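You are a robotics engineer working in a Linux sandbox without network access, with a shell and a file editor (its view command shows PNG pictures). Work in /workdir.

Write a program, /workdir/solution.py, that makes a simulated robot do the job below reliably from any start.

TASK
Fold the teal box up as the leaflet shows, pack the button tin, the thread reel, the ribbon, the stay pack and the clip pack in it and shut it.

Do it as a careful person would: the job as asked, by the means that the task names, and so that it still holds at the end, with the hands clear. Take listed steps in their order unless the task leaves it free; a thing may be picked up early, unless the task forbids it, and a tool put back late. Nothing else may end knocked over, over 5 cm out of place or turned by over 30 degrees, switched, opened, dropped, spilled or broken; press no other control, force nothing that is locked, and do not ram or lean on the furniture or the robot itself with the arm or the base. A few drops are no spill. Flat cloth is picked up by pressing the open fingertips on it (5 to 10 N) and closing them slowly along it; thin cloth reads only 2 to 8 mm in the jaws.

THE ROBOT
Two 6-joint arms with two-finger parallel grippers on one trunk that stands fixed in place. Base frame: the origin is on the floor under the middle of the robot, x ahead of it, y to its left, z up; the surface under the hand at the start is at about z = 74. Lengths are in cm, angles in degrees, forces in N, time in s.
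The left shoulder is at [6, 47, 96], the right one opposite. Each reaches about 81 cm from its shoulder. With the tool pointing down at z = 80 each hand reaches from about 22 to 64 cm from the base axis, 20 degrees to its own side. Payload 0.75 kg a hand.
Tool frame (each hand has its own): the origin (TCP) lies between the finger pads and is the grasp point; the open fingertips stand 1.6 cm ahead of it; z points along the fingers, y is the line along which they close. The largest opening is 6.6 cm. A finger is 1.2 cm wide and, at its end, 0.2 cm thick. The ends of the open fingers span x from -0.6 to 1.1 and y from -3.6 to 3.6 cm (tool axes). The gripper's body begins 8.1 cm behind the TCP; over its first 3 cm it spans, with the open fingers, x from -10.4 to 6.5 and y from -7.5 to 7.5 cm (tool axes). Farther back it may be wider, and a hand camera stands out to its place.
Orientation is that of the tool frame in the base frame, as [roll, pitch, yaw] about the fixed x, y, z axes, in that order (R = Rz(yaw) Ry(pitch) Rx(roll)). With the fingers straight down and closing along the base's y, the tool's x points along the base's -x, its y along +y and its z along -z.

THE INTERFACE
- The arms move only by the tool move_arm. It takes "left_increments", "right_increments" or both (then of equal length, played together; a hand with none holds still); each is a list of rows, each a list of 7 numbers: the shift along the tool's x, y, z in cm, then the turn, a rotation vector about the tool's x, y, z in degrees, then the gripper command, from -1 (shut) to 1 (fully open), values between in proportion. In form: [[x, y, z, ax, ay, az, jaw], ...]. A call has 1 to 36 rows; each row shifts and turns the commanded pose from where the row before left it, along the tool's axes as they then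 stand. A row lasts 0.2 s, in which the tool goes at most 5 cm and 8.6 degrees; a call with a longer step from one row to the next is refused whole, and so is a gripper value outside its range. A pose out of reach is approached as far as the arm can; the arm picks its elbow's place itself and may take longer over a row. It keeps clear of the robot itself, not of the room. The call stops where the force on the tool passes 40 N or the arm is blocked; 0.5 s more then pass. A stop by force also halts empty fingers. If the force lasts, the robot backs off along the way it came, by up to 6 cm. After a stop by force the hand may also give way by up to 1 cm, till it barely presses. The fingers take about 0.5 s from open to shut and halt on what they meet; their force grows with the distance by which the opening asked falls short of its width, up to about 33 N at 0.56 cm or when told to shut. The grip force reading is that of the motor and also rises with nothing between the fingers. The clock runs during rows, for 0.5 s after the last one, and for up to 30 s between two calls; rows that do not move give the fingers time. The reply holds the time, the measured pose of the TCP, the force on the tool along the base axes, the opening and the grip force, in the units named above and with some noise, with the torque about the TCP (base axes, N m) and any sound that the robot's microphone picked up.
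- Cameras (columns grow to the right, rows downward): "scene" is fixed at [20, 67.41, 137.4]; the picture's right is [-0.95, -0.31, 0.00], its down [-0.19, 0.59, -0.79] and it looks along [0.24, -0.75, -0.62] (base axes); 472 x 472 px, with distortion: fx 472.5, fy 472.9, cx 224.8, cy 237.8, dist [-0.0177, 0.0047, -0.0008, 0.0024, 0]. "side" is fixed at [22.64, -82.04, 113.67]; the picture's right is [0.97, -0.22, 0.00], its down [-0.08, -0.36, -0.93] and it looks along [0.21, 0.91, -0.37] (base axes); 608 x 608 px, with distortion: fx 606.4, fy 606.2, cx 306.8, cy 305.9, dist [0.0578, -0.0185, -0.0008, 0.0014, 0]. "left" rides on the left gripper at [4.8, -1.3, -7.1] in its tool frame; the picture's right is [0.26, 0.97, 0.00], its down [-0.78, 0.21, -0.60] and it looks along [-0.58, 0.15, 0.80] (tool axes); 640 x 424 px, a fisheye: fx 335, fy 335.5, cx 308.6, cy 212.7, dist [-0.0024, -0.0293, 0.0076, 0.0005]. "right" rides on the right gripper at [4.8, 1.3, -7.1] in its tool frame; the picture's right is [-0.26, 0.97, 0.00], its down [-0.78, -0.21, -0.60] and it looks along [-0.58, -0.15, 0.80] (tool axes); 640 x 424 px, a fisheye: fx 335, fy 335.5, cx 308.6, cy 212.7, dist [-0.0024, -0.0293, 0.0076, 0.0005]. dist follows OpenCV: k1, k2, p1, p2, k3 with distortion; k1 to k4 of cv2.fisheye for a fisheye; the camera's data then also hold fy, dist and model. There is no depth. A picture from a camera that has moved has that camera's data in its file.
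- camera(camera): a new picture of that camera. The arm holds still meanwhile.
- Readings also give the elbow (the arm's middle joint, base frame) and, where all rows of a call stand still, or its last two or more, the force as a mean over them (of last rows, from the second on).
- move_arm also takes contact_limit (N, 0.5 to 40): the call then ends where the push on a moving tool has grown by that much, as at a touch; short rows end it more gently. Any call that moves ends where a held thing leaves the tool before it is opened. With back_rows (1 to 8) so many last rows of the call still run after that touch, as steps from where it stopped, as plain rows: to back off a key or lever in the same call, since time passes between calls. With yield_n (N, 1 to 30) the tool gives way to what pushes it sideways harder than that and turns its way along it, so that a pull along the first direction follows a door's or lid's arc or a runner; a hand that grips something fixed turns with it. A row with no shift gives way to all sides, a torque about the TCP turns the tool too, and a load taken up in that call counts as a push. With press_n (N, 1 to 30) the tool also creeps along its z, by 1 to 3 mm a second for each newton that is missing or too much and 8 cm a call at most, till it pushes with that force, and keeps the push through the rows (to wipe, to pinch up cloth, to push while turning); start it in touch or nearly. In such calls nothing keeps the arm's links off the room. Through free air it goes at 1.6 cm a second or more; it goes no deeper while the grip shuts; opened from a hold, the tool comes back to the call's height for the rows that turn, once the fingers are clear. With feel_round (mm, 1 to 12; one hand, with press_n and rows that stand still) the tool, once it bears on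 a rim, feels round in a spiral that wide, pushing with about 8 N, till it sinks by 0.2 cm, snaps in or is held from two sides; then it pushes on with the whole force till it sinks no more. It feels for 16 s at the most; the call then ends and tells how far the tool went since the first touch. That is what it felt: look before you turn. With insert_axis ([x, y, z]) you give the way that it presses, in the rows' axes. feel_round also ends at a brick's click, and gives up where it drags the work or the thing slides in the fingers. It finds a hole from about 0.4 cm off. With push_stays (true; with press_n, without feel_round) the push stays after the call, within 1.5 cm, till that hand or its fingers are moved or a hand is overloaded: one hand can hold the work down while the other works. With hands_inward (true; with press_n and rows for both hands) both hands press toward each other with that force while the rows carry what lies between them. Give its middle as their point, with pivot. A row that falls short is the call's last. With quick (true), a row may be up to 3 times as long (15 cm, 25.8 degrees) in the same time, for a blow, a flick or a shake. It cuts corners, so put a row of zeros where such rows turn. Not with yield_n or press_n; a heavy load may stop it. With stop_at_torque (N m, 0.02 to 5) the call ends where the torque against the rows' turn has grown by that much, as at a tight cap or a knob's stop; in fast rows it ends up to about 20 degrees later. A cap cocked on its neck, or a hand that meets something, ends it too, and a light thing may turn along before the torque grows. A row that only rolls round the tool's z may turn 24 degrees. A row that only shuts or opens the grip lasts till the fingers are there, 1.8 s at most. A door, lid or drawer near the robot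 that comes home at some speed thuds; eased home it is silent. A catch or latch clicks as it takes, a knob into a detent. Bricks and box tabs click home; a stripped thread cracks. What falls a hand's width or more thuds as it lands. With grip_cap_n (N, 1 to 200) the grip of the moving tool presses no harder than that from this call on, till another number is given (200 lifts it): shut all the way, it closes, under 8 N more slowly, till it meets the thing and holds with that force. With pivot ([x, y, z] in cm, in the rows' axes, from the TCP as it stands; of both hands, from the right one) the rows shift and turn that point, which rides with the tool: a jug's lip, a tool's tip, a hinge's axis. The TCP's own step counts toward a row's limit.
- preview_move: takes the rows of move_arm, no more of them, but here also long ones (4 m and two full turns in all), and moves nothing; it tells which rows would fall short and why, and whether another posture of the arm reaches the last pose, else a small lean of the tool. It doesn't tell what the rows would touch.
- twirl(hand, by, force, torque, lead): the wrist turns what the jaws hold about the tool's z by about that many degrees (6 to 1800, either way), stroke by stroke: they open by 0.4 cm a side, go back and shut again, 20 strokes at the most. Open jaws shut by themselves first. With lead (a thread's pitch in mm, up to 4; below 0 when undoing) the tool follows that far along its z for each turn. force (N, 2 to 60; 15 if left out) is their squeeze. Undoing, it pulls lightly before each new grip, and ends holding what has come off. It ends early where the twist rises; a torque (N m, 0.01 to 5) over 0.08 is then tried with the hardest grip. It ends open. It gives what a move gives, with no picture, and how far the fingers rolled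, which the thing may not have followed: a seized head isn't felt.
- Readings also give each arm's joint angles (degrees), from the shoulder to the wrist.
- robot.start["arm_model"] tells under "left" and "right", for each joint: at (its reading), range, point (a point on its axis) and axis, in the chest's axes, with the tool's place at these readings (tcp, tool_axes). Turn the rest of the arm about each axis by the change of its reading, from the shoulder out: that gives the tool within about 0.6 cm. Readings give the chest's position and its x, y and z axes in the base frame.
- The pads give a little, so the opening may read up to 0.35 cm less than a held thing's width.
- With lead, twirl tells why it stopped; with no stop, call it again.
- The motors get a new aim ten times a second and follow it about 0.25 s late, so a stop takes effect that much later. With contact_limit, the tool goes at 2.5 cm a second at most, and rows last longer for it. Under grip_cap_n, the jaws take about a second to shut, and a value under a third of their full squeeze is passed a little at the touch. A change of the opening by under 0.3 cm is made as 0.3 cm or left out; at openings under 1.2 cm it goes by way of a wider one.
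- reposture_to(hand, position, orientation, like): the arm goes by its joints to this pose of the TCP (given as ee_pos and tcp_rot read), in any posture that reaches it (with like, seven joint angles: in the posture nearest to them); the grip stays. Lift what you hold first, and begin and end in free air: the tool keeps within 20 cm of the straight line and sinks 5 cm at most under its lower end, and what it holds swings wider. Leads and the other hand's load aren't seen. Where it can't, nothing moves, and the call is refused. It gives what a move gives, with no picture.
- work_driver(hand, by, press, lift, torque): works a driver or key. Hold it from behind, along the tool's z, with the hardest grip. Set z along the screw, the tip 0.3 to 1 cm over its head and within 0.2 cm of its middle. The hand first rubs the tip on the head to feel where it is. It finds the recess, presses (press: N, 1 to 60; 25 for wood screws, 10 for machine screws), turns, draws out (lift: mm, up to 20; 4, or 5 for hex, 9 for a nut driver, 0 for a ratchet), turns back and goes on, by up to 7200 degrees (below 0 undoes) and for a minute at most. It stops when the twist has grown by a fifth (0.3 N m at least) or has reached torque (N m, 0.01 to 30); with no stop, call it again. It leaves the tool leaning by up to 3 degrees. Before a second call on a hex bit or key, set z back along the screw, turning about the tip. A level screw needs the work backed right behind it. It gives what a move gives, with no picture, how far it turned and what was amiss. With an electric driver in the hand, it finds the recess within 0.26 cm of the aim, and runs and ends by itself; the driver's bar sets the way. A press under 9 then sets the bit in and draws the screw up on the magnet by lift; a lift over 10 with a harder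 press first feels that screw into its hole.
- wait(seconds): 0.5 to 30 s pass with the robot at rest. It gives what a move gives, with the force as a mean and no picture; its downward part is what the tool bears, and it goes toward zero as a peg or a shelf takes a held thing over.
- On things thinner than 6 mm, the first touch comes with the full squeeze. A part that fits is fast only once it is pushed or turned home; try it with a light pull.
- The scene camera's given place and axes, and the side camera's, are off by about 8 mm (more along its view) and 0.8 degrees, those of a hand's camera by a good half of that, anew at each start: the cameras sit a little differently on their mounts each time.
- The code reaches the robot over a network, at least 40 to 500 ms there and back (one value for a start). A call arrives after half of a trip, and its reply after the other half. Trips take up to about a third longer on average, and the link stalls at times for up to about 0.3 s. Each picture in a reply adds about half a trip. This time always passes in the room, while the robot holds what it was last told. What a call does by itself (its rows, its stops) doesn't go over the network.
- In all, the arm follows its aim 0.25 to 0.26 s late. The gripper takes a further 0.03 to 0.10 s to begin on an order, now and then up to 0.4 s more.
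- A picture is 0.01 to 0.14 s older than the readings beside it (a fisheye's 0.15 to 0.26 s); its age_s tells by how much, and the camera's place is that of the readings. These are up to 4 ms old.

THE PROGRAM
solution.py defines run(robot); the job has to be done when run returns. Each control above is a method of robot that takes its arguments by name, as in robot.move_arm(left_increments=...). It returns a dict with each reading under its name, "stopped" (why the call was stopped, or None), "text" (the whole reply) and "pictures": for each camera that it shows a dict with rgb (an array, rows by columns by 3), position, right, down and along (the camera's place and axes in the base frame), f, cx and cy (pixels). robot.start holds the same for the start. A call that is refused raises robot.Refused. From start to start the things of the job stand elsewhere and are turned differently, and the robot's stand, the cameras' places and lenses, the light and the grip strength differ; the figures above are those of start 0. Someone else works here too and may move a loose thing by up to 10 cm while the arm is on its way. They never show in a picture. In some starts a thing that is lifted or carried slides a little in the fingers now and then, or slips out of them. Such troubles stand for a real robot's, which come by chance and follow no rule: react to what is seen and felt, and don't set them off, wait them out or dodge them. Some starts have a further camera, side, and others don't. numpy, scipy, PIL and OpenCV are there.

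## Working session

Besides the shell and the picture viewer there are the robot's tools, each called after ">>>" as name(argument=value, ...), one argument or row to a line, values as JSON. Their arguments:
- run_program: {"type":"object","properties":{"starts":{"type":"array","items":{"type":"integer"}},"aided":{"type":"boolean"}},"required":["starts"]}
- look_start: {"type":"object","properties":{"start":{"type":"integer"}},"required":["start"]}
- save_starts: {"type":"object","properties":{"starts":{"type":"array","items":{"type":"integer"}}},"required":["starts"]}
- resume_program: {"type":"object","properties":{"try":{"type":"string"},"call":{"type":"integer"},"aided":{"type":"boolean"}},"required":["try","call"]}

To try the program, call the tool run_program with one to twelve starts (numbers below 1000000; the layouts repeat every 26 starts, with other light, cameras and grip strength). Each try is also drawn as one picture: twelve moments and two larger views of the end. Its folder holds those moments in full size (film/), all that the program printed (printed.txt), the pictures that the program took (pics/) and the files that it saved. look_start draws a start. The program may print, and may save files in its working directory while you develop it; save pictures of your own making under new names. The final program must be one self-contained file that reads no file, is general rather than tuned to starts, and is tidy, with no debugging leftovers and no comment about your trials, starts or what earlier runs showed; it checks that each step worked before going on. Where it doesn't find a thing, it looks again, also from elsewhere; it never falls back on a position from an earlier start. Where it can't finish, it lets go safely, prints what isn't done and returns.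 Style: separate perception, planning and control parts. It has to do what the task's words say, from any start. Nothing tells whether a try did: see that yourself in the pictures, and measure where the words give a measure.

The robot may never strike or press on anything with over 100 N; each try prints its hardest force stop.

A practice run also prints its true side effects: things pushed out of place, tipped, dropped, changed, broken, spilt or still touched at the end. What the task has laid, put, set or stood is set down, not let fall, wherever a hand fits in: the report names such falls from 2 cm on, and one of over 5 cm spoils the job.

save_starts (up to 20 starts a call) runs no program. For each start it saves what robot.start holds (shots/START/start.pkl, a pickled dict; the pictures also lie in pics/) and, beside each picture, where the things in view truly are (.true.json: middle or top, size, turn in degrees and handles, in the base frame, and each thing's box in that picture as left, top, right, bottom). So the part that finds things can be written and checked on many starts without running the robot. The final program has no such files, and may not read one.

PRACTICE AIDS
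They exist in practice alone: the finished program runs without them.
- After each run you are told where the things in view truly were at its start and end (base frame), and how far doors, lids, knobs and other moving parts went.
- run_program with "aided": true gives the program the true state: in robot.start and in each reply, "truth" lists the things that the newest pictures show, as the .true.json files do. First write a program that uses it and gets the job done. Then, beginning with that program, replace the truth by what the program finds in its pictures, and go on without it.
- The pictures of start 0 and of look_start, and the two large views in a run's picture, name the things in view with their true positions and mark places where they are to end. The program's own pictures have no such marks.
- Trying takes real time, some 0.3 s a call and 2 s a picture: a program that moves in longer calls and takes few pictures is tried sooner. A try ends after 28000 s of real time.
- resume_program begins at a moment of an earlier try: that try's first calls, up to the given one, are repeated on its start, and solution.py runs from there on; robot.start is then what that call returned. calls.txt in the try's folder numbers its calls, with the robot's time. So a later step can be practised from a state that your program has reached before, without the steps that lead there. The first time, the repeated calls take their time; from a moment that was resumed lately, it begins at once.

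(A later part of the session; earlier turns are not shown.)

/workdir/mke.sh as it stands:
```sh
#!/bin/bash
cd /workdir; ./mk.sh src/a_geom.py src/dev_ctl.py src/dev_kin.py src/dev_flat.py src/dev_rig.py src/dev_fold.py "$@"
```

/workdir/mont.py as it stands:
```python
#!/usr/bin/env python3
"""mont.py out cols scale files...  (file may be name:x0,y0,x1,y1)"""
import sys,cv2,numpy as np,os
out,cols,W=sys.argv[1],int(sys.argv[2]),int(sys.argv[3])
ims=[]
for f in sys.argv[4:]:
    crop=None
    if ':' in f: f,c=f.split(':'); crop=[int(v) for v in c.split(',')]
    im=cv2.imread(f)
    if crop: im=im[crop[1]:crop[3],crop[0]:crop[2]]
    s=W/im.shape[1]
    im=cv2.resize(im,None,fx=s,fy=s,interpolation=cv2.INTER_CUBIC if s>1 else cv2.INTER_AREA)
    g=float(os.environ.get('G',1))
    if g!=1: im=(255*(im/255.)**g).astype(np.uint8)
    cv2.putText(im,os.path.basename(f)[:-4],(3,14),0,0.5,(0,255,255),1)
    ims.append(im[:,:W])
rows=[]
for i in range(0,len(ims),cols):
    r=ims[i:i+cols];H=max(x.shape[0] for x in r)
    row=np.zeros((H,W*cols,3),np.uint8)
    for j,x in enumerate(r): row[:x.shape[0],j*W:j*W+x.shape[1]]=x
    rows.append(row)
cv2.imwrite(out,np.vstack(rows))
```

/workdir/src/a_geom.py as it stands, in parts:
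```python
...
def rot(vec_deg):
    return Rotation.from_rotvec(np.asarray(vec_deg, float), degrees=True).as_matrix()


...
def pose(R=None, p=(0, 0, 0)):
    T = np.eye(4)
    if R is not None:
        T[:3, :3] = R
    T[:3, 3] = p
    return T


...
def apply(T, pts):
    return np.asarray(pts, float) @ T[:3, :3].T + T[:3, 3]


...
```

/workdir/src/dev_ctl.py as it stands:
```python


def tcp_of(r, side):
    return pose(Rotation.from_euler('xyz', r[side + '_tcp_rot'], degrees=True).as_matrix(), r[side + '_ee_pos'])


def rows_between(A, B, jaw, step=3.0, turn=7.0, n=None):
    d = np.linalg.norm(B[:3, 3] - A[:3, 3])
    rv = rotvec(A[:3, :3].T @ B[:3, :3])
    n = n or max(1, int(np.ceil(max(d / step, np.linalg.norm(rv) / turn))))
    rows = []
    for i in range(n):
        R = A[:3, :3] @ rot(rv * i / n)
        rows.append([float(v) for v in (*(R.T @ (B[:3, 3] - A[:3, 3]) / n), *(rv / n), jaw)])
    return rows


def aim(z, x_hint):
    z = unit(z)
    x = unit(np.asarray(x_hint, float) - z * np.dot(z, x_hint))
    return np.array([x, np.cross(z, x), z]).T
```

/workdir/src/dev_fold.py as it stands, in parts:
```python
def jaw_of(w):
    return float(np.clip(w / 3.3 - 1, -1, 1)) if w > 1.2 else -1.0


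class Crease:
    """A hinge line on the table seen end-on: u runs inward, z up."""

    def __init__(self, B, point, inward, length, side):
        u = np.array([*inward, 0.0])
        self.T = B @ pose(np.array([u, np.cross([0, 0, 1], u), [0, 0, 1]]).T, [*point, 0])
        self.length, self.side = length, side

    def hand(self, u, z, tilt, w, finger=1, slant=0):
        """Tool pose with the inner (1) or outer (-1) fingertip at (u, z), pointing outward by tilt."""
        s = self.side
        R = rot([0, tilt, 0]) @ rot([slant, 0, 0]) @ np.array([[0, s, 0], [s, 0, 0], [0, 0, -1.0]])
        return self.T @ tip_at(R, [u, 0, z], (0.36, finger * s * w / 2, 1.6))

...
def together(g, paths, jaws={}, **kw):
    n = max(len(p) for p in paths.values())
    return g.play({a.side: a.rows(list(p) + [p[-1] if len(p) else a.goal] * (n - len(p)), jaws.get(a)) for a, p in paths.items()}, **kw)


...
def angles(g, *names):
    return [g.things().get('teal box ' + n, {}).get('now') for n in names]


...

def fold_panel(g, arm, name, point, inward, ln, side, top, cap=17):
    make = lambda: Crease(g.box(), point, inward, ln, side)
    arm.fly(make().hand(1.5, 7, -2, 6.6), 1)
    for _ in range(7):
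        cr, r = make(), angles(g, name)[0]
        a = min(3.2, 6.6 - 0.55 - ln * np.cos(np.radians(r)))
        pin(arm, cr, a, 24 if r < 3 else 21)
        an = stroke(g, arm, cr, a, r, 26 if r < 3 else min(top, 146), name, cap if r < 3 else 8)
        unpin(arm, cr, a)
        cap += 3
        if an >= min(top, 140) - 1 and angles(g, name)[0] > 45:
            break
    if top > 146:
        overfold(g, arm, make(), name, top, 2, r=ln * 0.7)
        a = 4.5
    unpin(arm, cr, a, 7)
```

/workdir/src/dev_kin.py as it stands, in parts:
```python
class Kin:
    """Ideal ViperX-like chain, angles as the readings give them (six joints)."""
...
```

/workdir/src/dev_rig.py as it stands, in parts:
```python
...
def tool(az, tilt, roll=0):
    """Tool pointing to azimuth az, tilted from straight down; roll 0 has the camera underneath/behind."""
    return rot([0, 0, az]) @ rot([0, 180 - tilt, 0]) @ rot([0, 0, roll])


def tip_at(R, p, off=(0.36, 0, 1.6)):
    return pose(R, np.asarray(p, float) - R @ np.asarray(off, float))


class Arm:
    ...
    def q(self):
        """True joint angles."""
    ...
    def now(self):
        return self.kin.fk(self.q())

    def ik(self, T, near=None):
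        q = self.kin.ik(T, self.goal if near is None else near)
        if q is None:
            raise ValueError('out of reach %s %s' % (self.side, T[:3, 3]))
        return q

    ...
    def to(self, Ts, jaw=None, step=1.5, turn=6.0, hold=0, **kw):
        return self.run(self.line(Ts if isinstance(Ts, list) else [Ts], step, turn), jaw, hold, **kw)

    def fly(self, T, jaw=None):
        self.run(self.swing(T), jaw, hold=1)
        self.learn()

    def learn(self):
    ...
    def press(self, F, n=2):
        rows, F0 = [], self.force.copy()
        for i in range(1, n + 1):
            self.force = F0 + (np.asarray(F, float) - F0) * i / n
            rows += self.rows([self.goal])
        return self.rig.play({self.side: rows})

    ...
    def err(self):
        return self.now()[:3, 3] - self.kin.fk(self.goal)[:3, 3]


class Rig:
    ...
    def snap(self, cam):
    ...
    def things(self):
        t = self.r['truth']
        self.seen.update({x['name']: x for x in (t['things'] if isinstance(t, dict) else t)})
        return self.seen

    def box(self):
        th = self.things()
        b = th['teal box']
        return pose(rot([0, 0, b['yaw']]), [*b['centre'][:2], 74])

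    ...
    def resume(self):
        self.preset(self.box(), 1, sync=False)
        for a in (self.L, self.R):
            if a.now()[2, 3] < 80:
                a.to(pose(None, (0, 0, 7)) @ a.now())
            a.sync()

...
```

```bash
cd /workdir
python - <<'E'
import re
s=open('src/dev_fold.py').read()
s=s.replace("""    def __init__(self, B, point, inward, length, side):""","""    def __init__(self, B, point, inward, length, side, slant=0):""")
s=s.replace("self.length, self.side = length, side","self.length, self.side, self.slant = length, side, slant")
s=s.replace("""    def hand(self, u, z, tilt, w, finger=1, slant=0):""","""    def hand(self, u, z, tilt, w, finger=1):""")
s=s.replace("""rot([slant, 0, 0]) @ np.array([[0, s, 0], [s, 0, 0], [0, 0, -1.0]])
        return self.T @ tip_at(R, [u, 0, z], (0.36, finger * s * w / 2, 1.6))""","""rot([self.slant, 0, 0]) @ np.array([[0, s, 0], [s, 0, 0], [0, 0, -1.0]])
        return self.T @ tip_at(R, [u, 0, z], (0.36 - 0.49 * np.sign(self.slant * s), finger * s * w / 2, 1.6))""")
s=s.replace("""    make = lambda: Crease(g.box(), point, inward, ln, side)
    arm.fly""","""    make = lambda: Crease(g.box(), point, inward, ln, side, slant)
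    arm.fly""").replace("side, top, cap=17):","side, top, cap=17, slant=0):")
open('src/dev_fold.py','w').write(s)
E
cat > t_x.py <<'E'
exec(open('src/a_geom.py').read()); exec(open('src/dev_ctl.py').read()); exec(open('src/dev_kin.py').read()); exec(open('src/dev_flat.py').read()); exec(open('src/dev_rig.py').read()); exec(open('src/dev_fold.py').read())
np.set_printoptions(precision=0, suppress=True, linewidth=200)
k=Kin('left')
for B in (pose(rot([0,0,-20]),[38.5,6.8,74]),pose(rot([0,0,-20]),[36.8,2.4,74])):
  for nm,p,i in (('far',(9.2,20),(-1,0)),('near',(-9.2,20),(1,0)),('flap',(0,26.5),(0,-1))):
    for side in (1,-1):
      for sl in (-20,0,20):
        c=Crease(B,p,i,3.65,side,sl)
        qs=[k.ik(c.hand(2.5,.3,t,5)) for t in (-2,20,43)]
        if max(abs(q[5]) for q in qs)<172: print(nm,side,sl,*qs)
  print()
c=Crease(np.eye(4),(0,0),(1,0),3,1,20);print(apply(c.hand(0,0,0,0),[[-.13,0,1.6],[.85,0,1.6]])*100)
c=Crease(np.eye(4),(0,0),(1,0),3,-1,20);print(apply(c.hand(0,0,0,0),[[-.13,0,1.6],[.85,0,1.6]])*100)
E
python t_x.py; grep -n . runs/049_start1/calls.txt | tail -40 | head -30
```

```text
far 1 -20 [ 34.  57.  57. -20.  73. 110.] [ 36.  44.  86. -37.  43. 136.] [  39.   39.  105.  -91.   32. -163.]
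far 1 0 [27. 54. 63.  0. 66. 97.] [ 28.  40.  91.  -5.  29. 102.] [  29.   35.  112. -146.   12. -116.]
far 1 20 [19. 54. 64. 22. 66. 80.] [19. 41. 91. 39. 34. 56.] [ 19.  37. 110. 116.  23. -28.]
far -1 -20 [ 34.  58.  56. -20.  74. -69.] [ 37.  44.  85. -37.  44. -44.] [ 40.  40. 104. -89.  33.  16.]
far -1 0 [ 27.  54.  62.   0.  66. -83.] [ 29.  40.  91.  -6.  29. -77.] [  30.   36.  111. -143.   12.   61.]
far -1 20 [ 20.  54.  64.  22.  66. -99.] [  20.   41.   92.   38.   34. -123.] [ 20.  37. 111. 117.  23. 151.]
near 1 -20 [  20.   26.  122.   36.   35. -121.] [  20.   36.  103.   23.   63. -100.] [ 20.  50.  80.  20.  92. -89.]
near 1 0 [ 32.  25. 121.  -1.  32. -78.] [ 29.  35. 100.   4.  64. -83.] [ 28.  51.  76.   5.  95. -84.]
near 1 20 [ 42.  29. 116. -28.  44. -46.] [ 38.  39.  97. -14.  70. -68.] [ 36.  53.  74.  -9.  99. -80.]
near -1 -20 [ 19.  27. 122.  36.  35.  58.] [ 19.  36. 103.  22.  63.  79.] [19. 50. 80. 20. 92. 90.]
near -1 0 [ 30.  25. 121.  -1.  32. 101.] [ 28.  35. 101.   3.  64.  96.] [27. 51. 77.  5. 95. 96.]
near -1 20 [ 41.  29. 116. -28.  44. 134.] [ 37.  38.  97. -14.  70. 112.] [ 35.  53.  74. -10.  99. 100.]
flap 1 20 [ 19.  29. 116.   8.  15. 172.] [  31.   31.  114.  -53.   28. -126.] [  42.   38.  108.  -67.   52. -114.]
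flap -1 -20 [19. 49. 75.  2. 76. -2.] [ 28.  50.  73. -16.  81.  17.] [ 36.  57.  66. -32.  93.  33.]
flap -1 0 [19. 37. 96.  3. 47. -3.] [ 30.  38.  95. -25.  53.  26.] [ 39.  46.  88. -43.  70.  44.]
flap -1 20 [ 19.  30. 114.   8.  16.  -8.] [ 31.  31. 113. -51.  29.  52.] [ 42.  39. 107. -66.  52.  64.]

far 1 -20 [ 38.  60.  51. -19.  78. 113.] [ 41.  46.  81. -36.  48. 138.] [  45.   41.  101.  -82.   36. -167.]
far 1 0 [ 31.  55.  60.   0.  67. 101.] [ 34.  41.  89.  -9.  31. 110.] [  36.   36.  109. -124.   13. -133.]
far 1 20 [24. 54. 64. 22. 64. 84.] [25. 41. 91. 37. 31. 62.] [ 26.  37. 110. 126.  20. -33.]
far -1 -20 [ 39.  61.  50. -19.  78. -66.] [ 42.  47.  80. -36.  48. -41.] [ 46.  42. 100. -81.  36.  12.]
far -1 0 [ 32.  55.  59.   0.  68. -78.] [ 34.  41.  89.  -9.  31. -68.] [  37.   37.  109. -121.   14.   44.]
far -1 20 [ 25.  54.  64.  22.  64. -95.] [  26.   41.   91.   36.   31. -117.] [ 27.  37. 110. 128.  19. 146.]
near 1 -20 [  28.   26.  122.   38.   33. -115.] [ 26.  36. 102.  25.  62. -96.] [ 26.  51.  80.  24.  91. -85.]
near 1 0 [ 39.  26. 118.  -1.  34. -70.] [ 35.  37.  98.   6.  65. -78.] [ 33.  53.  73.   9.  96. -79.]
near 1 20 [ 49.  32. 111. -25.  48. -43.] [ 44.  41.  92. -11.  73. -64.] [ 41.  56.  69.  -6. 102. -76.]
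near -1 -20 [ 27.  27. 122.  38.  33.  64.] [ 26.  36. 103.  25.  62.  83.] [25. 51. 80. 23. 91. 94.]
near -1 0 [ 38.  26. 118.  -1.  33. 109.] [ 35.  36.  98.   5.  65. 101.] [ 32.  52.  74.   8.  96. 100.]
near -1 20 [ 48.  31. 112. -25.  48. 137.] [ 43.  40.  93. -11.  73. 115.] [ 40.  56.  69.  -6. 102. 103.]
flap -1 -20 [25. 49. 74.  4. 76.  3.] [ 33.  52.  70. -14.  83.  21.] [ 41.  60.  60. -29.  98.  35.]
flap -1 0 [25. 37. 96.  3. 47.  3.] [ 36.  40.  92. -23.  56.  30.] [ 44.  48.  83. -40.  74.  45.]
flap -1 20 [ 26.  30. 114.  -1.  16.   8.] [ 38.  32. 110. -49.  33.  55.] [ 47.  41. 102. -60.  57.  63.]

[[ 0.  0.  0.]
 [ 0. 92. 34.]]
[[ 0. 92. 34.]
 [ 0.  0.  0.]]
210:210 443.6 s move_arm
211:211 444.7 s move_arm
212:212 446.3 s move_arm
213:213 457.0 s wait
214:214 457.9 s reposture_to
215:215 458.9 s reposture_to
216:216 461.3 s move_arm
217:217 462.4 s move_arm
218:218 466.2 s move_arm
219:219 468.4 s move_arm
220:220 470.1 s move_arm
221:221 471.3 s move_arm
222:222 473.9 s move_arm
223:223 475.7 s move_arm
224:224 476.9 s move_arm
225:225 477.8 s move_arm
226:226 479.5 s move_arm
227:227 480.7 s move_arm
228:228 485.5 s move_arm
229:229 487.4 s move_arm
230:230 488.6 s move_arm
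231:231 489.5 s move_arm
232:232 491.3 s move_arm
233:233 492.5 s move_arm
234:234 497.3 s move_arm
235:235 499.1 s move_arm
236:236 500.2 s move_arm
237:237 503.4 s move_arm
238:238 507.6 s move_arm
239:239 509.7 s move_arm
```

```bash
cd /workdir; cat > exp/e20.py <<'E'

def work(g):
    L, R = g.L, g.R
    g.resume()
    fold_panel(g, L, 'right lid wing', (9.2, 20), (-1, 0), 3.65, -1, 160, 20, slant=-20)
    fold_panel(g, L, 'left lid wing', (-9.2, 20), (1, 0), 3.65, 1, 160, 20)
    L.fly(pose(tool(-50, 25, 0), [30, 36, 92]))
    g.snap('scene')
E
./mke.sh exp/e20.py
```

```text
(no output)
```

>>> resume_program(
  try="049_start1",
  call=236,
  aided=true,
)

```text
start 1: the program ran to its end; ended at 655 s after 76 calls; force stops 1, the hardest at 52 N; side effects: none; picture: runs/050_start1/film.png
truly, at the start (base frame, cm): teal box middle [39.9, 4.3, 74.1], turned -2.0 degrees; button tin middle [37.5, -25.6, 75.9], turned -111.0 degrees; teal box inside top [39.9, 4.5, 74.3], turned -2.0 degrees; thread reel middle [34.4, -33.7, 76.3], turned -111.0 degrees; ribbon middle [45.5, -28.7, 75.7], turned -111.0 degrees; stay pack middle [42.6, -36.6, 75.8], turned -21.0 degrees; clip pack middle [52.6, -33.8, 75.9], turned -111.0 degrees; teal box left front ear middle [27.6, -5.4, 74.1], turned to -0.0 degrees (shut 90.0, open 0.0); teal box left side middle [28.0, 4.7, 74.1], turned to 0.0 degrees (shut 90.0, open 0.0); teal box front wall middle [39.5, -5.6, 74.1], turned to -0.0 degrees (shut 90.0, open 0.0); teal box wall top middle [39.4, -8.2, 74.1], turned to -0.0 degrees (shut 90.0, open 0.0); teal box inner wall middle [39.3, -10.7, 74.1], turned to 0.0 degrees (shut 90.0, open 0.0); teal box left back ear middle [28.3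, 14.6, 74.1], turned to 0.0 degrees (shut 90.0, open 0.0); trim board middle [44.0, -32.6, 74.4], turned -111.0 degrees; teal box back wall middle [40.2, 14.2, 74.1], turned to -0.0 degrees (shut 90.0, open 0.0); teal box right front ear middle [51.4, -6.3, 74.1], turned to -0.0 degrees (shut 90.0, open 0.0)
truly, at the end (base frame, cm): teal box middle [36.5, 6.7, 74.2], turned -18.0 degrees; button tin middle [37.5, -25.6, 75.9], turned -111.0 degrees; thread reel middle [34.4, -33.7, 76.3], turned -111.0 degrees; ribbon middle [45.5, -28.7, 75.7], turned -111.0 degrees; stay pack middle [42.6, -36.6, 75.8], turned -21.0 degrees; clip pack middle [52.6, -33.8, 75.9], turned -111.0 degrees; teal box left lid wing middle [33.7, 28.2, 75.9], turned to 91.3 degrees (shut 90.0, open 0.0); teal box wall top middle [34.2, -0.3, 78.7], turned to 82.5 degrees (shut 90.0, open 0.0); teal box front wall middle [34.1, -0.6, 76.4], turned to 89.4 degrees (shut 90.0, open 0.0); teal box inner wall middle [34.3, 0.1, 76.5], turned to 96.5 degrees (shut 90.0, open 0.0); teal box left front ear middle [27.7, 1.8, 76.5], turned to 89.6 degrees (shut 90.0, open 0.0); teal box lid flap middle [44.7, 32.6, 75.8], turned to 67.1 degrees (shut 90.0, open 0.0); teal box lid middle [42.3, 25.2, 74.1], turned to 0.0 degrees (shut 90.0, open 0.0); teal box left back ear middle [31.9, 16.1, 76.4], turned to 83.9 degrees (shut 90.0, open 0.0); trim board middle [44.0, -32.6, 74.4], turned -111.0 degrees; teal box right side middle [45.7, 3.8, 76.4], turned to 88.8 degrees (shut 90.0, open 0.0)
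truly, parts that move: teal box left front ear turns from 90 (shut) to 0 (open) degrees: -0 at the start, -0 to 89.6 on the way, 89.6 at the end; teal box left side turns from 90 (shut) to 0 (open) degrees: 0 at the start, 0 to 89 on the way, 89 at the end; teal box front wall turns from 90 (shut) to 0 (open) degrees: -0 at the start, -0 to 89.4 on the way, 89.4 at the end; teal box wall top turns from 90 (shut) to 0 (open) degrees: -0 at the start, -0 to 82.5 on the way, 82.5 at the end; teal box inner wall turns from 90 (shut) to 0 (open) degrees: 0 at the start, 0 to 96.5 on the way, 96.5 at the end; teal box left back ear turns from 90 (shut) to 0 (open) degrees: 0 at the start, 0 to 84 on the way, 83.9 at the end; teal box back wall turns from 90 (shut) to 0 (open) degrees: -0 at the start, -0.1 to -0 on the way, -0 at the end; teal box right front ear turns from 90 (shut) to 0 (open) degrees: -0 at the start, -0 to -0 on the way, -0 at the end
  right lid wing a 2.4 w0 6.06/5.84 f18 1.1 -> tilt 14 w 5.89/4.65 f0 ang 26/2.4 [1.75 0.51] kept 2.4 [38.0, 6.7] -19.0 518.4
  right lid wing a 2.4 w0 6.05/5.58 f15 3.6 -> tilt 12 w 5.89/5.18 f12 ang 26/23.6 [1.93 0.49] kept 5.4 [37.4, 6.8] -18.0 527.3
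  right lid wing a 2.4 w0 6.03/6.17 f5 5.8 -> tilt 41 w 4.71/3.50 f0 ang 76/5.9 [2.44 0.55] kept 5.9 [37.1, 6.9] -18.0 539.6
  right lid wing a 2.4 w0 6.03/6.20 f6 6.3 -> tilt 41 w 4.70/3.46 f0 ang 76/6.0 [2.42 0.56] kept 6.0 [37.0, 6.9] -18.0 551.5
  right lid wing a 2.4 w0 6.02/6.20 f7 6.6 -> tilt 41 w 4.70/4.75 f5 ang 76/76.5 [2.52 0.59] kept 36.5 [36.8, 7.0] -18.0 563.5
  right lid wing a 3.1 w0 5.85/5.94 f5 38.2 -> tilt 33 w 1.82/1.29 f0 ang 146/159.8 [3.2  0.53] kept 84.4 [36.5, 7.0] -18.0 577.1
overfold right lid wing 160 2 [162.2, 0.1, 162.2, None, 84.4] kept 94.2 [36.1, 6.9, 74.1] 591.1
  left lid wing a 2.4 w0 6.06/5.78 f21 0.6 -> tilt 14 w 5.89/4.65 f0 ang 26/7.0 [1.52 0.34]    !! 606.5 ['stopped in row 1 (left hand): the force on the tool passed its limit at 52 N (the readings are from after the stop); the commanded pose is now the measured one']
kept 7.0 [36.3, 6.8] -18.0 606.5
  left lid wing a 2.4 w0 6.02/5.84 f6 7.2 -> tilt 41 w 4.61/4.52 f6 ang 78/77.2 [2.24 0.41] kept 36.8 [36.5, 6.6] -18.0 619.6
  left lid wing a 3.1 w0 5.85/5.78 f5 38.4 -> tilt 33 w 1.83/1.35 f0 ang 146/157.2 [3.01 0.36] kept 82.9 [36.5, 6.6] -18.0 633.2
overfold left lid wing 160 2 [157.2, 0.1, 157.2, 89.6, 83.9] kept 91.3 [36.5, 6.7, 74.2] 646.7
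```

```bash
cd /workdir; cat > src/dev_lid.py <<'E'


def heading(a):
    """Unit vector in the (y, z) plane of a back panel raised by a."""
    return np.array([np.cos(np.radians(a)), np.sin(np.radians(a))])


def lid_point(bw, lid, s, off=0.0):
    """Point s from the lid's hinge, off outside of its mid-plane; (u, z) in the back crease's frame."""
    return np.array([0, 0.15]) + 4.49 * heading(bw) + s * heading(bw + lid) + off * heading(bw + lid - 90)


def flap_point(bw, lid, flap, b, off=0.0):
    return lid_point(bw, lid, 14.35) + b * heading(bw + lid + flap) + off * heading(bw + lid + flap - 90)


def lid_state(g, tag=''):
    th = g.things()['teal box']
    print(tag, 'BW/L/F', *angles(g, 'back wall', 'lid', 'lid flap'), 'W', *angles(g, 'left lid wing', 'right lid wing'), 'E', *angles(g, 'left back ear', 'right back ear'),
          'S', *angles(g, 'left side', 'right side'), '|', *th['centre'], th['yaw'], th.get('tilt'), g.r['t'])


def hold_front(g, arm, force=16, x=0):
    B = g.box()
    R = B[:3, :3] @ tool(90, 45, 0)
    at = lambda z: tip_at(R, apply(B, [x, -7.35, 4.78 + z]), (0.85, 0, 1.6))
    arm.fly(at(5), -1)
    arm.to(at(0.7), step=1.2); arm.learn()
    arm.to(at(0), step=0.4)
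    arm.press([0, 0, -force])


def lift_lid(g, arm, top=75):
    cr = Crease(g.box(), (0, 7.66), (0, 1), 0, 1)
    f = angles(g, 'lid flap')[0]
    def at(al, b=1.2):
        return cr.hand(*flap_point(0.56 * al, 0.44 * al, f, b), max(90 - f - al, -45), 0)
    arm.fly(at(0, 7), jaw_of(3.5))
    arm.to(at(0))
    arm.to(at(0), -1, hold=1, grip_cap_n=200)
    lid_state(g, 'grip %.2f' % g.r['left_width'])
    for a0 in (0, 25, 50):
        arm.to([at(a) for a in np.linspace(a0, a0 + 25, 6)[1:]], turn=6)
        lid_state(g)
    arm.to([at(a) for a in np.linspace(top, 32, 7)[1:]], turn=8)
    lid_state(g)
    arm.to(at(32, 1.6), jaw_of(4), step=0.15)
    arm.to(at(32, 8))
    lid_state(g, 'rest')


def straddle(cr, tilt, back=0.0, z=2.6):
    return cr.hand(0.15 + back, z, tilt, 6.6, 1)


def push_lid(g, arm):
    cr = Crease(g.box(), (0, 7.66), (0, 1), 0, 1)
    bw, lid = angles(g, 'back wall', 'lid')
    def at(bw, lid, s, off=0.2, tilt=68, w=6.6):
        p = lid_point(bw, lid, s, off)
        p[1] = max(p[1], 8.2)
        return cr.hand(*p, tilt, w, -1)
    arm.fly(pose(None, (0, 0, 10)) @ at(bw, lid, 19, 3), 1)
    arm.to([at(bw, lid, 19, 3), at(bw, lid, 13, 1.5)], step=2)
    lid_state(g, 'under')
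    for b, l, s in ((35, 15, 12), (55, 18, 9), (75, 22, 6)):
        arm.to(at(b, l, s))
        lid_state(g)
    arm.to(straddle(cr, 68), step=0.7)
    lid_state(g, 'straddle')
    return cr
E
sed -i 's#src/dev_fold.py#src/dev_fold.py src/dev_lid.py#' mke.sh; cat mke.sh
cat > exp/e21.py <<'E'

def work(g):
    L, R = g.L, g.R
    g.resume()
    hold_front(g, R)
    lift_lid(g, L)
    cr = push_lid(g, L)
    g.snap('scene')
    for t in (58, 50, 44):
        L.to(straddle(cr, t), turn=3)
        lid_state(g, t)
    g.snap('scene')
E
./mke.sh exp/e21.py; tail -1 runs/050_start1/calls.txt
cat > t_x.py <<'E'
for f in 'a_geom dev_ctl dev_kin dev_flat dev_rig dev_fold dev_lid'.split(): exec(open('src/%s.py'%f).read())
np.set_printoptions(precision=0, suppress=True, linewidth=200)
k=Kin('left')
B=pose(rot([0,0,-18]),[36.5,6.7,74])
cr = Crease(B, (0, 7.66), (0, 1), 0, 1)
for al in (0,25,50,75): print(k.ik(cr.hand(*flap_point(0.56 * al, 0.44 * al, 67, 1.2), max(90 - 67 - al, -45), 0)))
for s in (19,13,6): print(k.ik(cr.hand(*lid_point(18,10,s),68,6.6,-1)))
for t in (68,50,30): print(k.ik(straddle(cr,t)))
for t in (45,60): print(Kin('right').ik(tip_at(B[:3, :3] @ tool(90, t, 0), apply(B, [0, -7.35, 4.78]))))
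E
python t_x.py
```

```text
#!/bin/bash
cd /workdir; ./mk.sh src/a_geom.py src/dev_ctl.py src/dev_kin.py src/dev_flat.py src/dev_rig.py src/dev_fold.py src/dev_lid.py "$@"
312 654.5 s camera
[  9.  35. 103.  30.  50. -30.]
[ 24.  23. 101.  -2.  56.   8.]
[ 42.  26.  89. -25.  78.  32.]
[ 54.  38.  70. -36. 101.  38.]
[ -9.  48.  89.  56.  91. -53.]
[ -3.  50.  94.  61.  84. -56.]
[  5.  53.  96.  68.  77. -59.]
[ 21.  45. 102.  80.  70. -55.]
[ 27.  38. 102.  67.  55. -40.]
[ 35.  34.  99.  42.  46. -12.]
[  54.   33.  108.  112.   14. -125.]
[  52.   37.  115.  149.   35. -164.]
```

```bash
cd /workdir; sed -i 's/R = B\[:3, :3\] @ tool(90, 45, 0)/R = B[:3, :3] @ tool(120, 45, 0)/' src/dev_lid.py; ./mke.sh exp/e21.py
```

```text
(no output)
```

>>> resume_program(
  try="050_start1",
  call=312,
  aided=true,
)

```text
start 1: the program ran to its end; ended at 702 s after 26 calls; force stops 1, the hardest at 52 N; side effects: trim box roll is still touched; trim box lid is still touched; picture: runs/051_start1/film.png
truly, at the start (base frame, cm): teal box middle [39.9, 4.3, 74.1], turned -2.0 degrees; button tin middle [37.5, -25.6, 75.9], turned -111.0 degrees; teal box inside top [39.9, 4.5, 74.3], turned -2.0 degrees; thread reel middle [34.4, -33.7, 76.3], turned -111.0 degrees; ribbon middle [45.5, -28.7, 75.7], turned -111.0 degrees; stay pack middle [42.6, -36.6, 75.8], turned -21.0 degrees; clip pack middle [52.6, -33.8, 75.9], turned -111.0 degrees; teal box left front ear middle [27.6, -5.4, 74.1], turned to -0.0 degrees (shut 90.0, open 0.0); teal box left side middle [28.0, 4.7, 74.1], turned to 0.0 degrees (shut 90.0, open 0.0); teal box front wall middle [39.5, -5.6, 74.1], turned to -0.0 degrees (shut 90.0, open 0.0); teal box wall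 top middle [39.4, -8.2, 74.1], turned to -0.0 degrees (shut 90.0, open 0.0); teal box inner wall middle [39.3, -10.7, 74.1], turned to 0.0 degrees (shut 90.0, open 0.0); teal box left back ear middle [28.3, 14.6, 74.1], turned to 0.0 degrees (shut 90.0, open 0.0); trim board middle [44.0, -32.6, 74.4], turned -111.0 degrees; teal box back wall middle [40.2, 14.2, 74.1], turned to -0.0 degrees (shut 90.0, open 0.0); teal box right front ear middle [51.4, -6.3, 74.1], turned to -0.0 degrees (shut 90.0, open 0.0)
truly, at the end (base frame, cm): teal box middle [36.5, 6.7, 74.2], turned -18.0 degrees; button tin middle [37.5, -25.6, 75.9], turned -111.0 degrees; thread reel middle [34.4, -33.7, 76.3], turned -111.0 degrees; ribbon middle [45.5, -28.7, 75.7], turned -111.0 degrees; stay pack middle [42.6, -36.6, 75.8], turned -21.0 degrees; clip pack middle [52.6, -33.8, 75.9], turned -111.0 degrees; teal box wall top middle [34.2, -0.3, 78.7], turned to 82.6 degrees (shut 90.0, open 0.0); teal box back wall middle [38.8, 14.0, 76.4], turned to 90.6 degrees (shut 90.0, open 0.0); teal box front wall middle [34.1, -0.6, 76.4], turned to 89.6 degrees (shut 90.0, open 0.0); teal box inner wall middle [34.4, 0.1, 76.5], turned to 96.4 degrees (shut 90.0, open 0.0); teal box lid flap middle [34.8, 1.4, 85.9], turned to 67.4 degrees (shut 90.0, open 0.0); teal box lid middle [37.0, 8.4, 82.8], turned to 54.1 degrees (shut 90.0, open 0.0); teal box right back ear middle [45.5, 11.5, 76.4], turned to 90.1 degrees (shut 90.0, open 0.0); teal box left back ear middle [31.9, 15.9, 76.4], turned to 90.1 degrees (shut 90.0, open 0.0); teal box right lid wing middle [45.3, 4.5, 81.6], turned to 94.1 degrees (shut 90.0, open 0.0); teal box right side middle [45.7, 3.8, 76.4], turned to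 88.9 degrees (shut 90.0, open 0.0)
truly, parts that move: teal box left front ear turns from 90 (shut) to 0 (open) degrees: -0 at the start, -0 to -0 on the way, -0 at the end; teal box left side turns from 90 (shut) to 0 (open) degrees: 0 at the start, 0 to 89 on the way, 88.9 at the end; teal box front wall turns from 90 (shut) to 0 (open) degrees: -0 at the start, -0 to 90.6 on the way, 89.6 at the end; teal box wall top turns from 90 (shut) to 0 (open) degrees: -0 at the start, -0 to 82.6 on the way, 82.6 at the end; teal box inner wall turns from 90 (shut) to 0 (open) degrees: 0 at the start, 0 to 96.5 on the way, 96.4 at the end; teal box left back ear turns from 90 (shut) to 0 (open) degrees: 0 at the start, 0 to 90.1 on the way, 90.1 at the end; teal box back wall turns from 90 (shut) to 0 (open) degrees: -0 at the start, -0.8 to 90.6 on the way, 90.6 at the end; teal box right front ear turns from 90 (shut) to 0 (open) degrees: -0 at the start, -0 to -0 on the way, -0 at the end
grip 0.20 BW/L/F -0.8 -0.1 66.2 W 91.3 94.1 E 83.9 84.4 S 89.0 88.8 | 36.5 6.8 74.2 -18.0 1 669.4
 BW/L/F -0.8 9.5 69.5 W 91.3 94.1 E 83.9 84.4 S 89.0 88.8 | 36.5 6.8 74.4 -18.0 2 672.1
 BW/L/F -0.8 14.2 71.8 W 91.3 94.1 E 83.9 84.4 S 89.0 88.8 | 36.5 6.8 74.5 -18.0 3 674.9
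 BW/L/F -0.8 14.4 66.6 W 91.3 94.1 E 83.9 86.3 S 89.0 88.8 | 36.5 6.8 74.2 -18.0 0 677.5
 BW/L/F -0.8 2.3 69.7 W 91.3 94.1 E 83.9 85.3 S 89.0 88.8 | 36.5 6.8 74.2 -18.0 0 680.6
rest BW/L/F -0.8 -0.3 67.4 W 91.3 94.1 E 83.9 85.3 S 89.0 88.8 | 36.5 6.8 74.2 -18.0 0 683.7
under BW/L/F -0.8 0.2 68.8 W 91.3 94.1 E 83.9 85.3 S 89.0 88.8 | 36.5 6.8 74.2 -18.0 0 690.6
 BW/L/F 41.5 6.9 67.4 W 91.3 94.1 E 83.9 85.3 S 88.9 88.8 | 36.5 6.7 74.2 -18.0 0 692.4
 BW/L/F 58.9 9.1 67.4 W 91.3 94.1 E 83.9 86.8 S 88.9 88.8 | 36.5 6.7 74.2 -18.0 1 694.1
 BW/L/F 79.1 8.9 67.4 W 91.3 94.1 E 88.6 88.6 S 88.9 88.8 | 36.5 6.7 74.3 -18.0 1 695.7
straddle BW/L/F 90.6 14.9 67.4 W 91.3 94.1 E 90.1 90.1 S 88.9 88.9 | 36.5 6.7 74.3 -18.0 1 697.5
58 BW/L/F 90.6 31.7 67.4 W 91.3 94.1 E 90.1 90.1 S 88.9 88.9 | 36.5 6.7 74.2 -18.0 0 699.4
50 BW/L/F 90.6 44.6 67.4 W 91.3 94.1 E 90.1 90.1 S 88.9 88.9 | 36.5 6.7 74.2 -18.0 0 700.7
44 BW/L/F 90.6 53.8 67.4 W 91.3 94.1 E 90.1 90.1 S 88.9 88.9 | 36.5 6.7 74.2 -18.0 0 701.9
```

```bash
cd /workdir; ls runs/051_start1/pics | tail -3; G=0.7 ./mont.py v/a.png 2 600 $(ls runs/051_start1/pics/*scene.png | tail -2)
```

```text
397_scene.png
401_scene.json
401_scene.png
```

View /workdir/runs/051_start1/film.png

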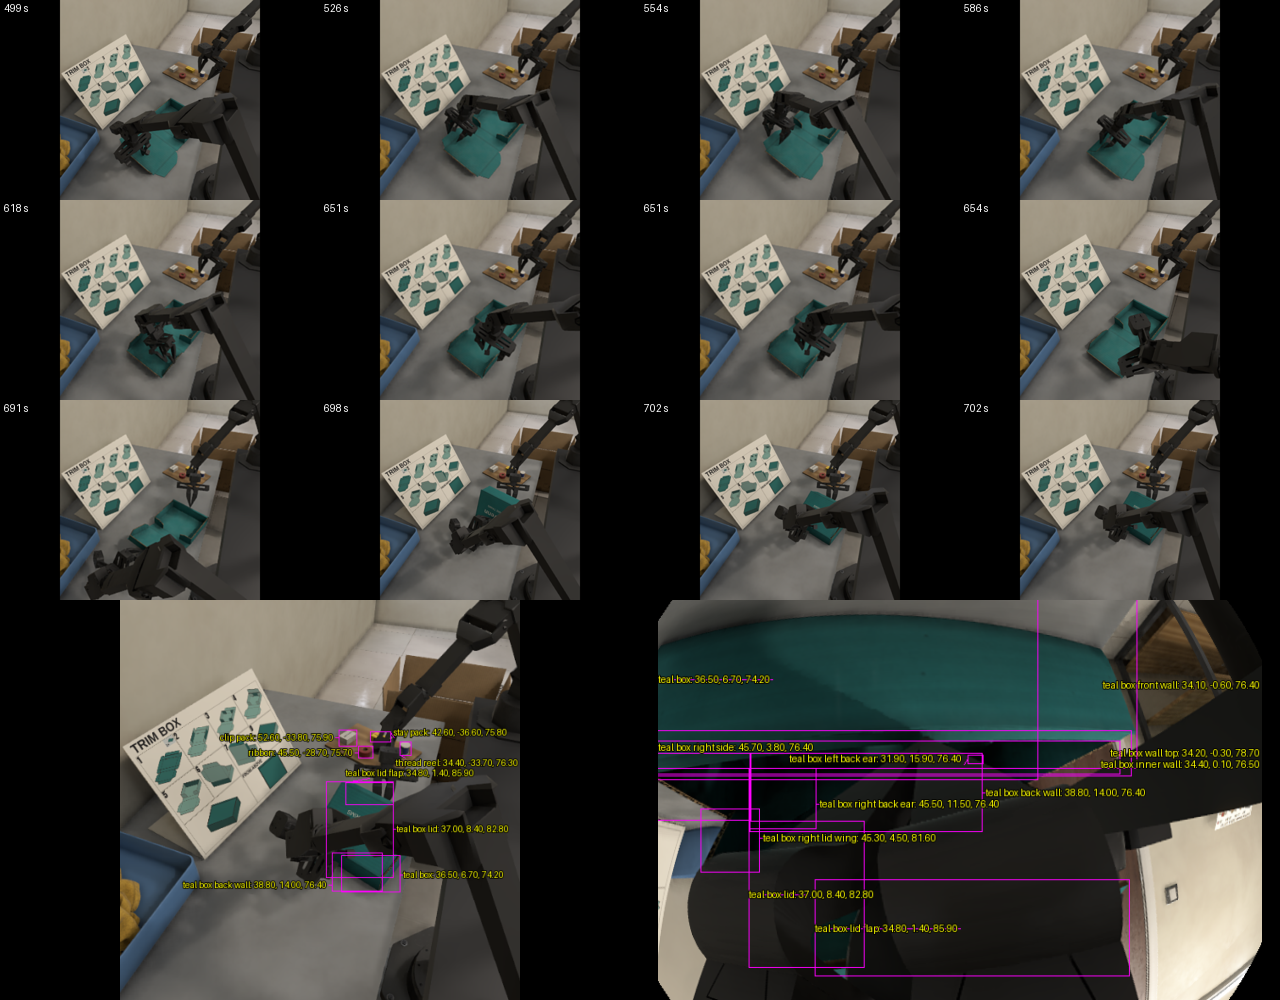

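```bash
cd /workdir; cat >> src/dev_lid.py <<'E'


def tuck_flap(g, L, R, cr, top=112):
    B = g.box()
    Rr = B[:3, :3] @ tool(115, 55, 0)
    def at(u, z):
        return tip_at(Rr, apply(cr.T, [u, 0, z]), (-0.13, 0, 1.6))
    on = lambda lid, f, b=1.6: at(*flap_point(90, lid, f, b, 0.2))
    tilt = lambda lid: 44 - (lid - 53.8) / 1.55
    R.force = np.zeros(3); R.goal = R.q()
    R.to([pose(None, (0, 0, 0.6)) @ R.now(), at(-19.5, 7.5)])
    lid_state(g, 'off')
    L.to(straddle(cr, tilt(68)), turn=3)
    lid_state(g, 68)
    R.to(on(68, 40)); R.learn()
    R.to([on(68, f) for f in np.linspace(40, top, 8)], step=0.4)
    lid_state(g, 'pushed')
    ls = np.linspace(68, 79.5, 8)[1:]
    together(g, {L: [L.ik(straddle(cr, tilt(l))) for l in ls], R: [R.ik(on(l, top)) for l in ls]})
    lid_state(g, 'in')
    g.snap('scene')
    R.to([at(-15.5, 6.3), at(-16, 10)], step=0.7)
    lid_state(g, 'left')
    Rr = B[:3, :3] @ tool(115, 35, 0)
    at = lambda u, z: tip_at(Rr, apply(cr.T, [u, 0, z]), (0.85, 0, 1.6))
    R.to([at(-13, 9.5), at(-13, 7.5)])
    for z in (6.5, 5.5, 5.0, 4.8, 4.6, 4.4, 4.0):
        R.to(at(-13, z), step=0.3)
        lid_state(g, 'z %.1f %.2f' % (z, R.err()[2]))
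    L.to(pose(None, B[:3, :3] @ [0, 3, 4]) @ L.now())
    lid_state(g, 'L off')
    R.to(at(-13, 10), step=0.7)
    lid_state(g, 'R off')
    g.r = g.robot.wait(seconds=5)
    lid_state(g, 'end')
E
cat > exp/e22.py <<'E'

def work(g):
    L, R = g.L, g.R
    g.resume()
    hold_front(g, R)
    lift_lid(g, L)
    g.snap('scene')
    lid_state(g, 'fresh')
    cr = push_lid(g, L)
    L.to(straddle(cr, 44), turn=3)
    tuck_flap(g, L, R, cr)
    g.snap('scene')
E
./mke.sh exp/e22.py
```

```text
(no output)
```

>>> resume_program(
  try="050_start1",
  call=312,
  aided=true,
)

```text
start 1: the program ran to its end; ended at 733 s after 42 calls; force stops 0; side effects: trim box lid is still touched; picture: runs/052_start1/film.png
truly, at the start (base frame, cm): teal box middle [39.9, 4.3, 74.1], turned -2.0 degrees; button tin middle [37.5, -25.6, 75.9], turned -111.0 degrees; teal box inside top [39.9, 4.5, 74.3], turned -2.0 degrees; thread reel middle [34.4, -33.7, 76.3], turned -111.0 degrees; ribbon middle [45.5, -28.7, 75.7], turned -111.0 degrees; stay pack middle [42.6, -36.6, 75.8], turned -21.0 degrees; clip pack middle [52.6, -33.8, 75.9], turned -111.0 degrees; teal box left front ear middle [27.6, -5.4, 74.1], turned to -0.0 degrees (shut 90.0, open 0.0); teal box left side middle [28.0, 4.7, 74.1], turned to 0.0 degrees (shut 90.0, open 0.0); teal box front wall middle [39.5, -5.6, 74.1], turned to -0.0 degrees (shut 90.0, open 0.0); teal box wall top middle [39.4, -8.2, 74.1], turned to -0.0 degrees (shut 90.0, open 0.0); teal box inner wall middle [39.3, -10.7, 74.1], turned to 0.0 degrees (shut 90.0, open 0.0); teal box left back ear middle [28.3, 14.6, 74.1], turned to 0.0 degrees (shut 90.0, open 0.0); trim board middle [44.0, -32.6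, 74.4], turned -111.0 degrees; teal box back wall middle [40.2, 14.2, 74.1], turned to -0.0 degrees (shut 90.0, open 0.0); teal box right front ear middle [51.4, -6.3, 74.1], turned to -0.0 degrees (shut 90.0, open 0.0)
truly, at the end (base frame, cm): teal box middle [36.5, 7.6, 74.1], turned -18.0 degrees; button tin middle [37.5, -25.6, 75.9], turned -111.0 degrees; teal box inside top [36.5, 7.8, 74.3], turned -18.0 degrees; thread reel middle [34.4, -33.7, 76.3], turned -111.0 degrees; ribbon middle [45.5, -28.7, 75.7], turned -111.0 degrees; stay pack middle [42.6, -36.6, 75.8], turned -21.0 degrees; clip pack middle [52.6, -33.8, 75.9], turned -111.0 degrees; teal box lid middle [38.0, 12.4, 84.3], turned to 53.7 degrees (shut 90.0, open 0.0); teal box lid flap middle [36.2, 6.9, 89.7], turned to 69.9 degrees (shut 90.0, open 0.0); teal box wall top middle [34.2, 0.6, 78.7], turned to 83.2 degrees (shut 90.0, open 0.0); teal box back wall middle [39.1, 15.6, 76.3], turned to 71.0 degrees (shut 90.0, open 0.0); teal box inner wall middle [34.3, 1.0, 76.5], turned to 95.8 degrees (shut 90.0, open 0.0); teal box right lid wing middle [46.2, 8.1, 83.6], turned to 93.3 degrees (shut 90.0, open 0.0); teal box front wall middle [34.1, 0.3, 76.4], turned to 89.4 degrees (shut 90.0, open 0.0); teal box right back ear middle [45.6, 12.4, 76.4], turned to 87.9 degrees (shut 90.0, open 0.0); teal box left lid wing middle [28.8, 13.8, 83.6], turned to 90.4 degrees (shut 90.0, open 0.0)
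truly, parts that move: teal box left front ear turns from 90 (shut) to 0 (open) degrees: -0 at the start, -0 to -0 on the way, -0 at the end; teal box left side turns from 90 (shut) to 0 (open) degrees: 0 at the start, 0 to 89 on the way, 88.9 at the end; teal box front wall turns from 90 (shut) to 0 (open) degrees: -0 at the start, -0 to 90.6 on the way, 89.4 at the end; teal box wall top turns from 90 (shut) to 0 (open) degrees: -0 at the start, -0 to 83.2 on the way, 83.2 at the end; teal box inner wall turns from 90 (shut) to 0 (open) degrees: 0 at the start, 0 to 96.5 on the way, 95.8 at the end; teal box left back ear turns from 90 (shut) to 0 (open) degrees: 0 at the start, 0 to 90.1 on the way, 88 at the end; teal box back wall turns from 90 (shut) to 0 (open) degrees: -0 at the start, -0.9 to 90.6 on the way, 71 at the end; teal box right front ear turns from 90 (shut) to 0 (open) degrees: -0 at the start, -0 to -0 on the way, -0 at the end
 E 83.9 84.4 S 89.0 88.8 | 36.5 6.8 74.2 -18.0 1 669.0
 BW/L/F -0.9 9.1 69.8 W 91.3 94.1 E 83.9 84.4 S 89.0 88.8 | 36.5 6.8 74.5 -18.0 3 671.7
 BW/L/F -0.9 14.4 72.1 W 91.3 94.1 E 83.9 84.4 S 89.0 88.8 | 36.5 6.8 74.5 -18.0 3 674.5
 BW/L/F -0.9 14.4 66.6 W 91.3 94.1 E 83.9 86.3 S 89.0 88.8 | 36.5 6.7 74.2 -18.0 0 677.1
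 BW/L/F -0.9 2.2 70.3 W 91.3 94.1 E 83.9 85.3 S 89.0 88.8 | 36.5 6.7 74.2 -18.0 0 680.2
rest BW/L/F -0.9 -0.4 67.4 W 91.3 94.1 E 83.9 85.3 S 89.0 88.8 | 36.5 6.7 74.2 -18.0 0 683.3
fresh BW/L/F -0.9 -0.4 67.4 W 91.3 94.1 E 83.9 85.3 S 89.0 88.8 | 36.5 6.7 74.2 -18.0 0 683.3
under BW/L/F -0.9 0.3 68.5 W 91.3 94.1 E 83.9 85.3 S 89.0 88.8 | 36.5 6.7 74.2 -18.0 0 690.6
 BW/L/F -0.9 6.9 67.4 W 91.3 94.1 E 83.9 85.3 S 88.9 88.8 | 36.5 6.7 74.2 -18.0 0 692.4
 BW/L/F 58.8 9.1 67.4 W 91.3 94.1 E 83.9 85.3 S 88.9 88.8 | 36.5 6.7 74.2 -18.0 1 694.1
 BW/L/F 79.5 8.9 67.4 W 91.3 94.1 E 88.7 88.7 S 88.9 88.8 | 36.5 6.7 74.3 -18.0 1 695.7
straddle BW/L/F 90.6 15.2 67.4 W 91.3 94.1 E 90.1 90.1 S 88.9 88.8 | 36.5 6.7 74.3 -18.0 1 697.4
off BW/L/F 90.5 52.5 67.4 W 91.3 94.1 E 90.0 90.0 S 88.9 88.8 | 35.9 6.0 74.1 -18.0 0 701.5
68 BW/L/F 90.6 63.4 67.4 W 91.3 94.1 E 90.0 90.0 S 88.9 88.8 | 35.9 5.7 74.1 -18.0 0 703.1
pushed BW/L/F 90.2 61.8 122.8 W 91.3 94.1 E 89.7 89.7 S 88.9 88.8 | 35.9 5.7 74.1 -18.0 0 707.0
in BW/L/F 90.5 69.6 117.5 W 91.3 94.1 E 90.0 90.0 S 88.9 88.8 | 36.1 5.6 74.1 -18.0 0 709.1
left BW/L/F 90.5 58.3 76.7 W 91.3 94.1 E 90.0 90.0 S 88.9 88.8 | 36.2 5.1 74.1 -18.0 0 712.0
z 6.5 -0.00 BW/L/F 83.6 69.1 121.9 W 90.5 93.4 E 89.0 89.0 S 88.9 88.8 | 36.9 5.8 74.1 -16.0 0 715.5
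z 5.5 -0.10 BW/L/F 84.4 72.3 117.0 W 90.5 93.4 E 89.1 89.1 S 88.9 88.9 | 36.7 6.5 74.1 -17.0 0 717.1
z 5.0 -0.13 BW/L/F 84.7 73.6 115.0 W 90.5 93.4 E 89.1 89.1 S 88.9 88.9 | 36.7 6.9 74.1 -18.0 0 718.3
z 4.8 -0.06 BW/L/F 84.7 74.1 114.3 W 90.5 93.4 E 89.1 89.1 S 88.9 88.9 | 36.6 6.9 74.1 -18.0 0 719.2
z 4.6 0.03 BW/L/F 84.8 74.4 114.1 W 90.5 93.4 E 89.1 89.1 S 88.9 88.9 | 36.6 7.0 74.1 -18.0 0 720.1
z 4.4 -0.02 BW/L/F 84.8 74.4 113.9 W 90.5 93.4 E 89.1 89.1 S 88.9 88.9 | 36.6 7.0 74.1 -18.0 0 721.1
z 4.0 0.13 BW/L/F 84.9 75.3 113.0 W 90.5 93.3 E 89.1 89.1 S 88.9 88.9 | 36.7 7.1 74.1 -18.0 0 722.2
L off BW/L/F 84.8 74.2 110.4 W 90.4 93.3 E 89.1 89.1 S 88.9 88.9 | 36.5 7.4 74.1 -18.0 0 724.0
R off BW/L/F 71.0 53.7 69.9 W 90.4 93.3 E 88.0 87.9 S 88.9 88.9 | 36.5 7.6 74.1 -18.0 0 726.5
end BW/L/F 71.0 53.7 69.9 W 90.4 93.3 E 88.0 87.9 S 88.9 88.9 | 36.5 7.6 74.1 -18.0 0 732.3
```

```bash
cd /workdir; python - <<'E'
s=open('src/dev_lid.py').read()
s=s.replace("tool(120, 45, 0)","tool(115, 55, 0)")
s=s.replace("""    R.force = np.zeros(3); R.goal = R.q()
    R.to([pose(None, (0, 0, 0.6)) @ R.now(), at(-19.5, 7.5)])
    lid_state(g, 'off')
    L.to(straddle(cr, tilt(68)), turn=3)
    lid_state(g, 68)
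    R.to(on(68, 40)); R.learn()
""","""    L.to(straddle(cr, tilt(68), 0.1), turn=3)
    lid_state(g, 68)
    R.press([0, 0, 0]); R.goal = R.q()
    R.to(pose(None, (0, 0, 0.5)) @ R.now(), hold=1)
    lid_state(g, 'off')
    R.to([at(-17.5, 7), on(68, 15)]); R.learn()
    lid_state(g, 'ready')
""").replace("np.linspace(40, top, 8)","np.linspace(20, top, 9)").replace("straddle(cr, tilt(l))","straddle(cr, tilt(l), 0.1)")
open('src/dev_lid.py','w').write(s)
E
./mke.sh exp/e22.py
```

```text
(no output)
```

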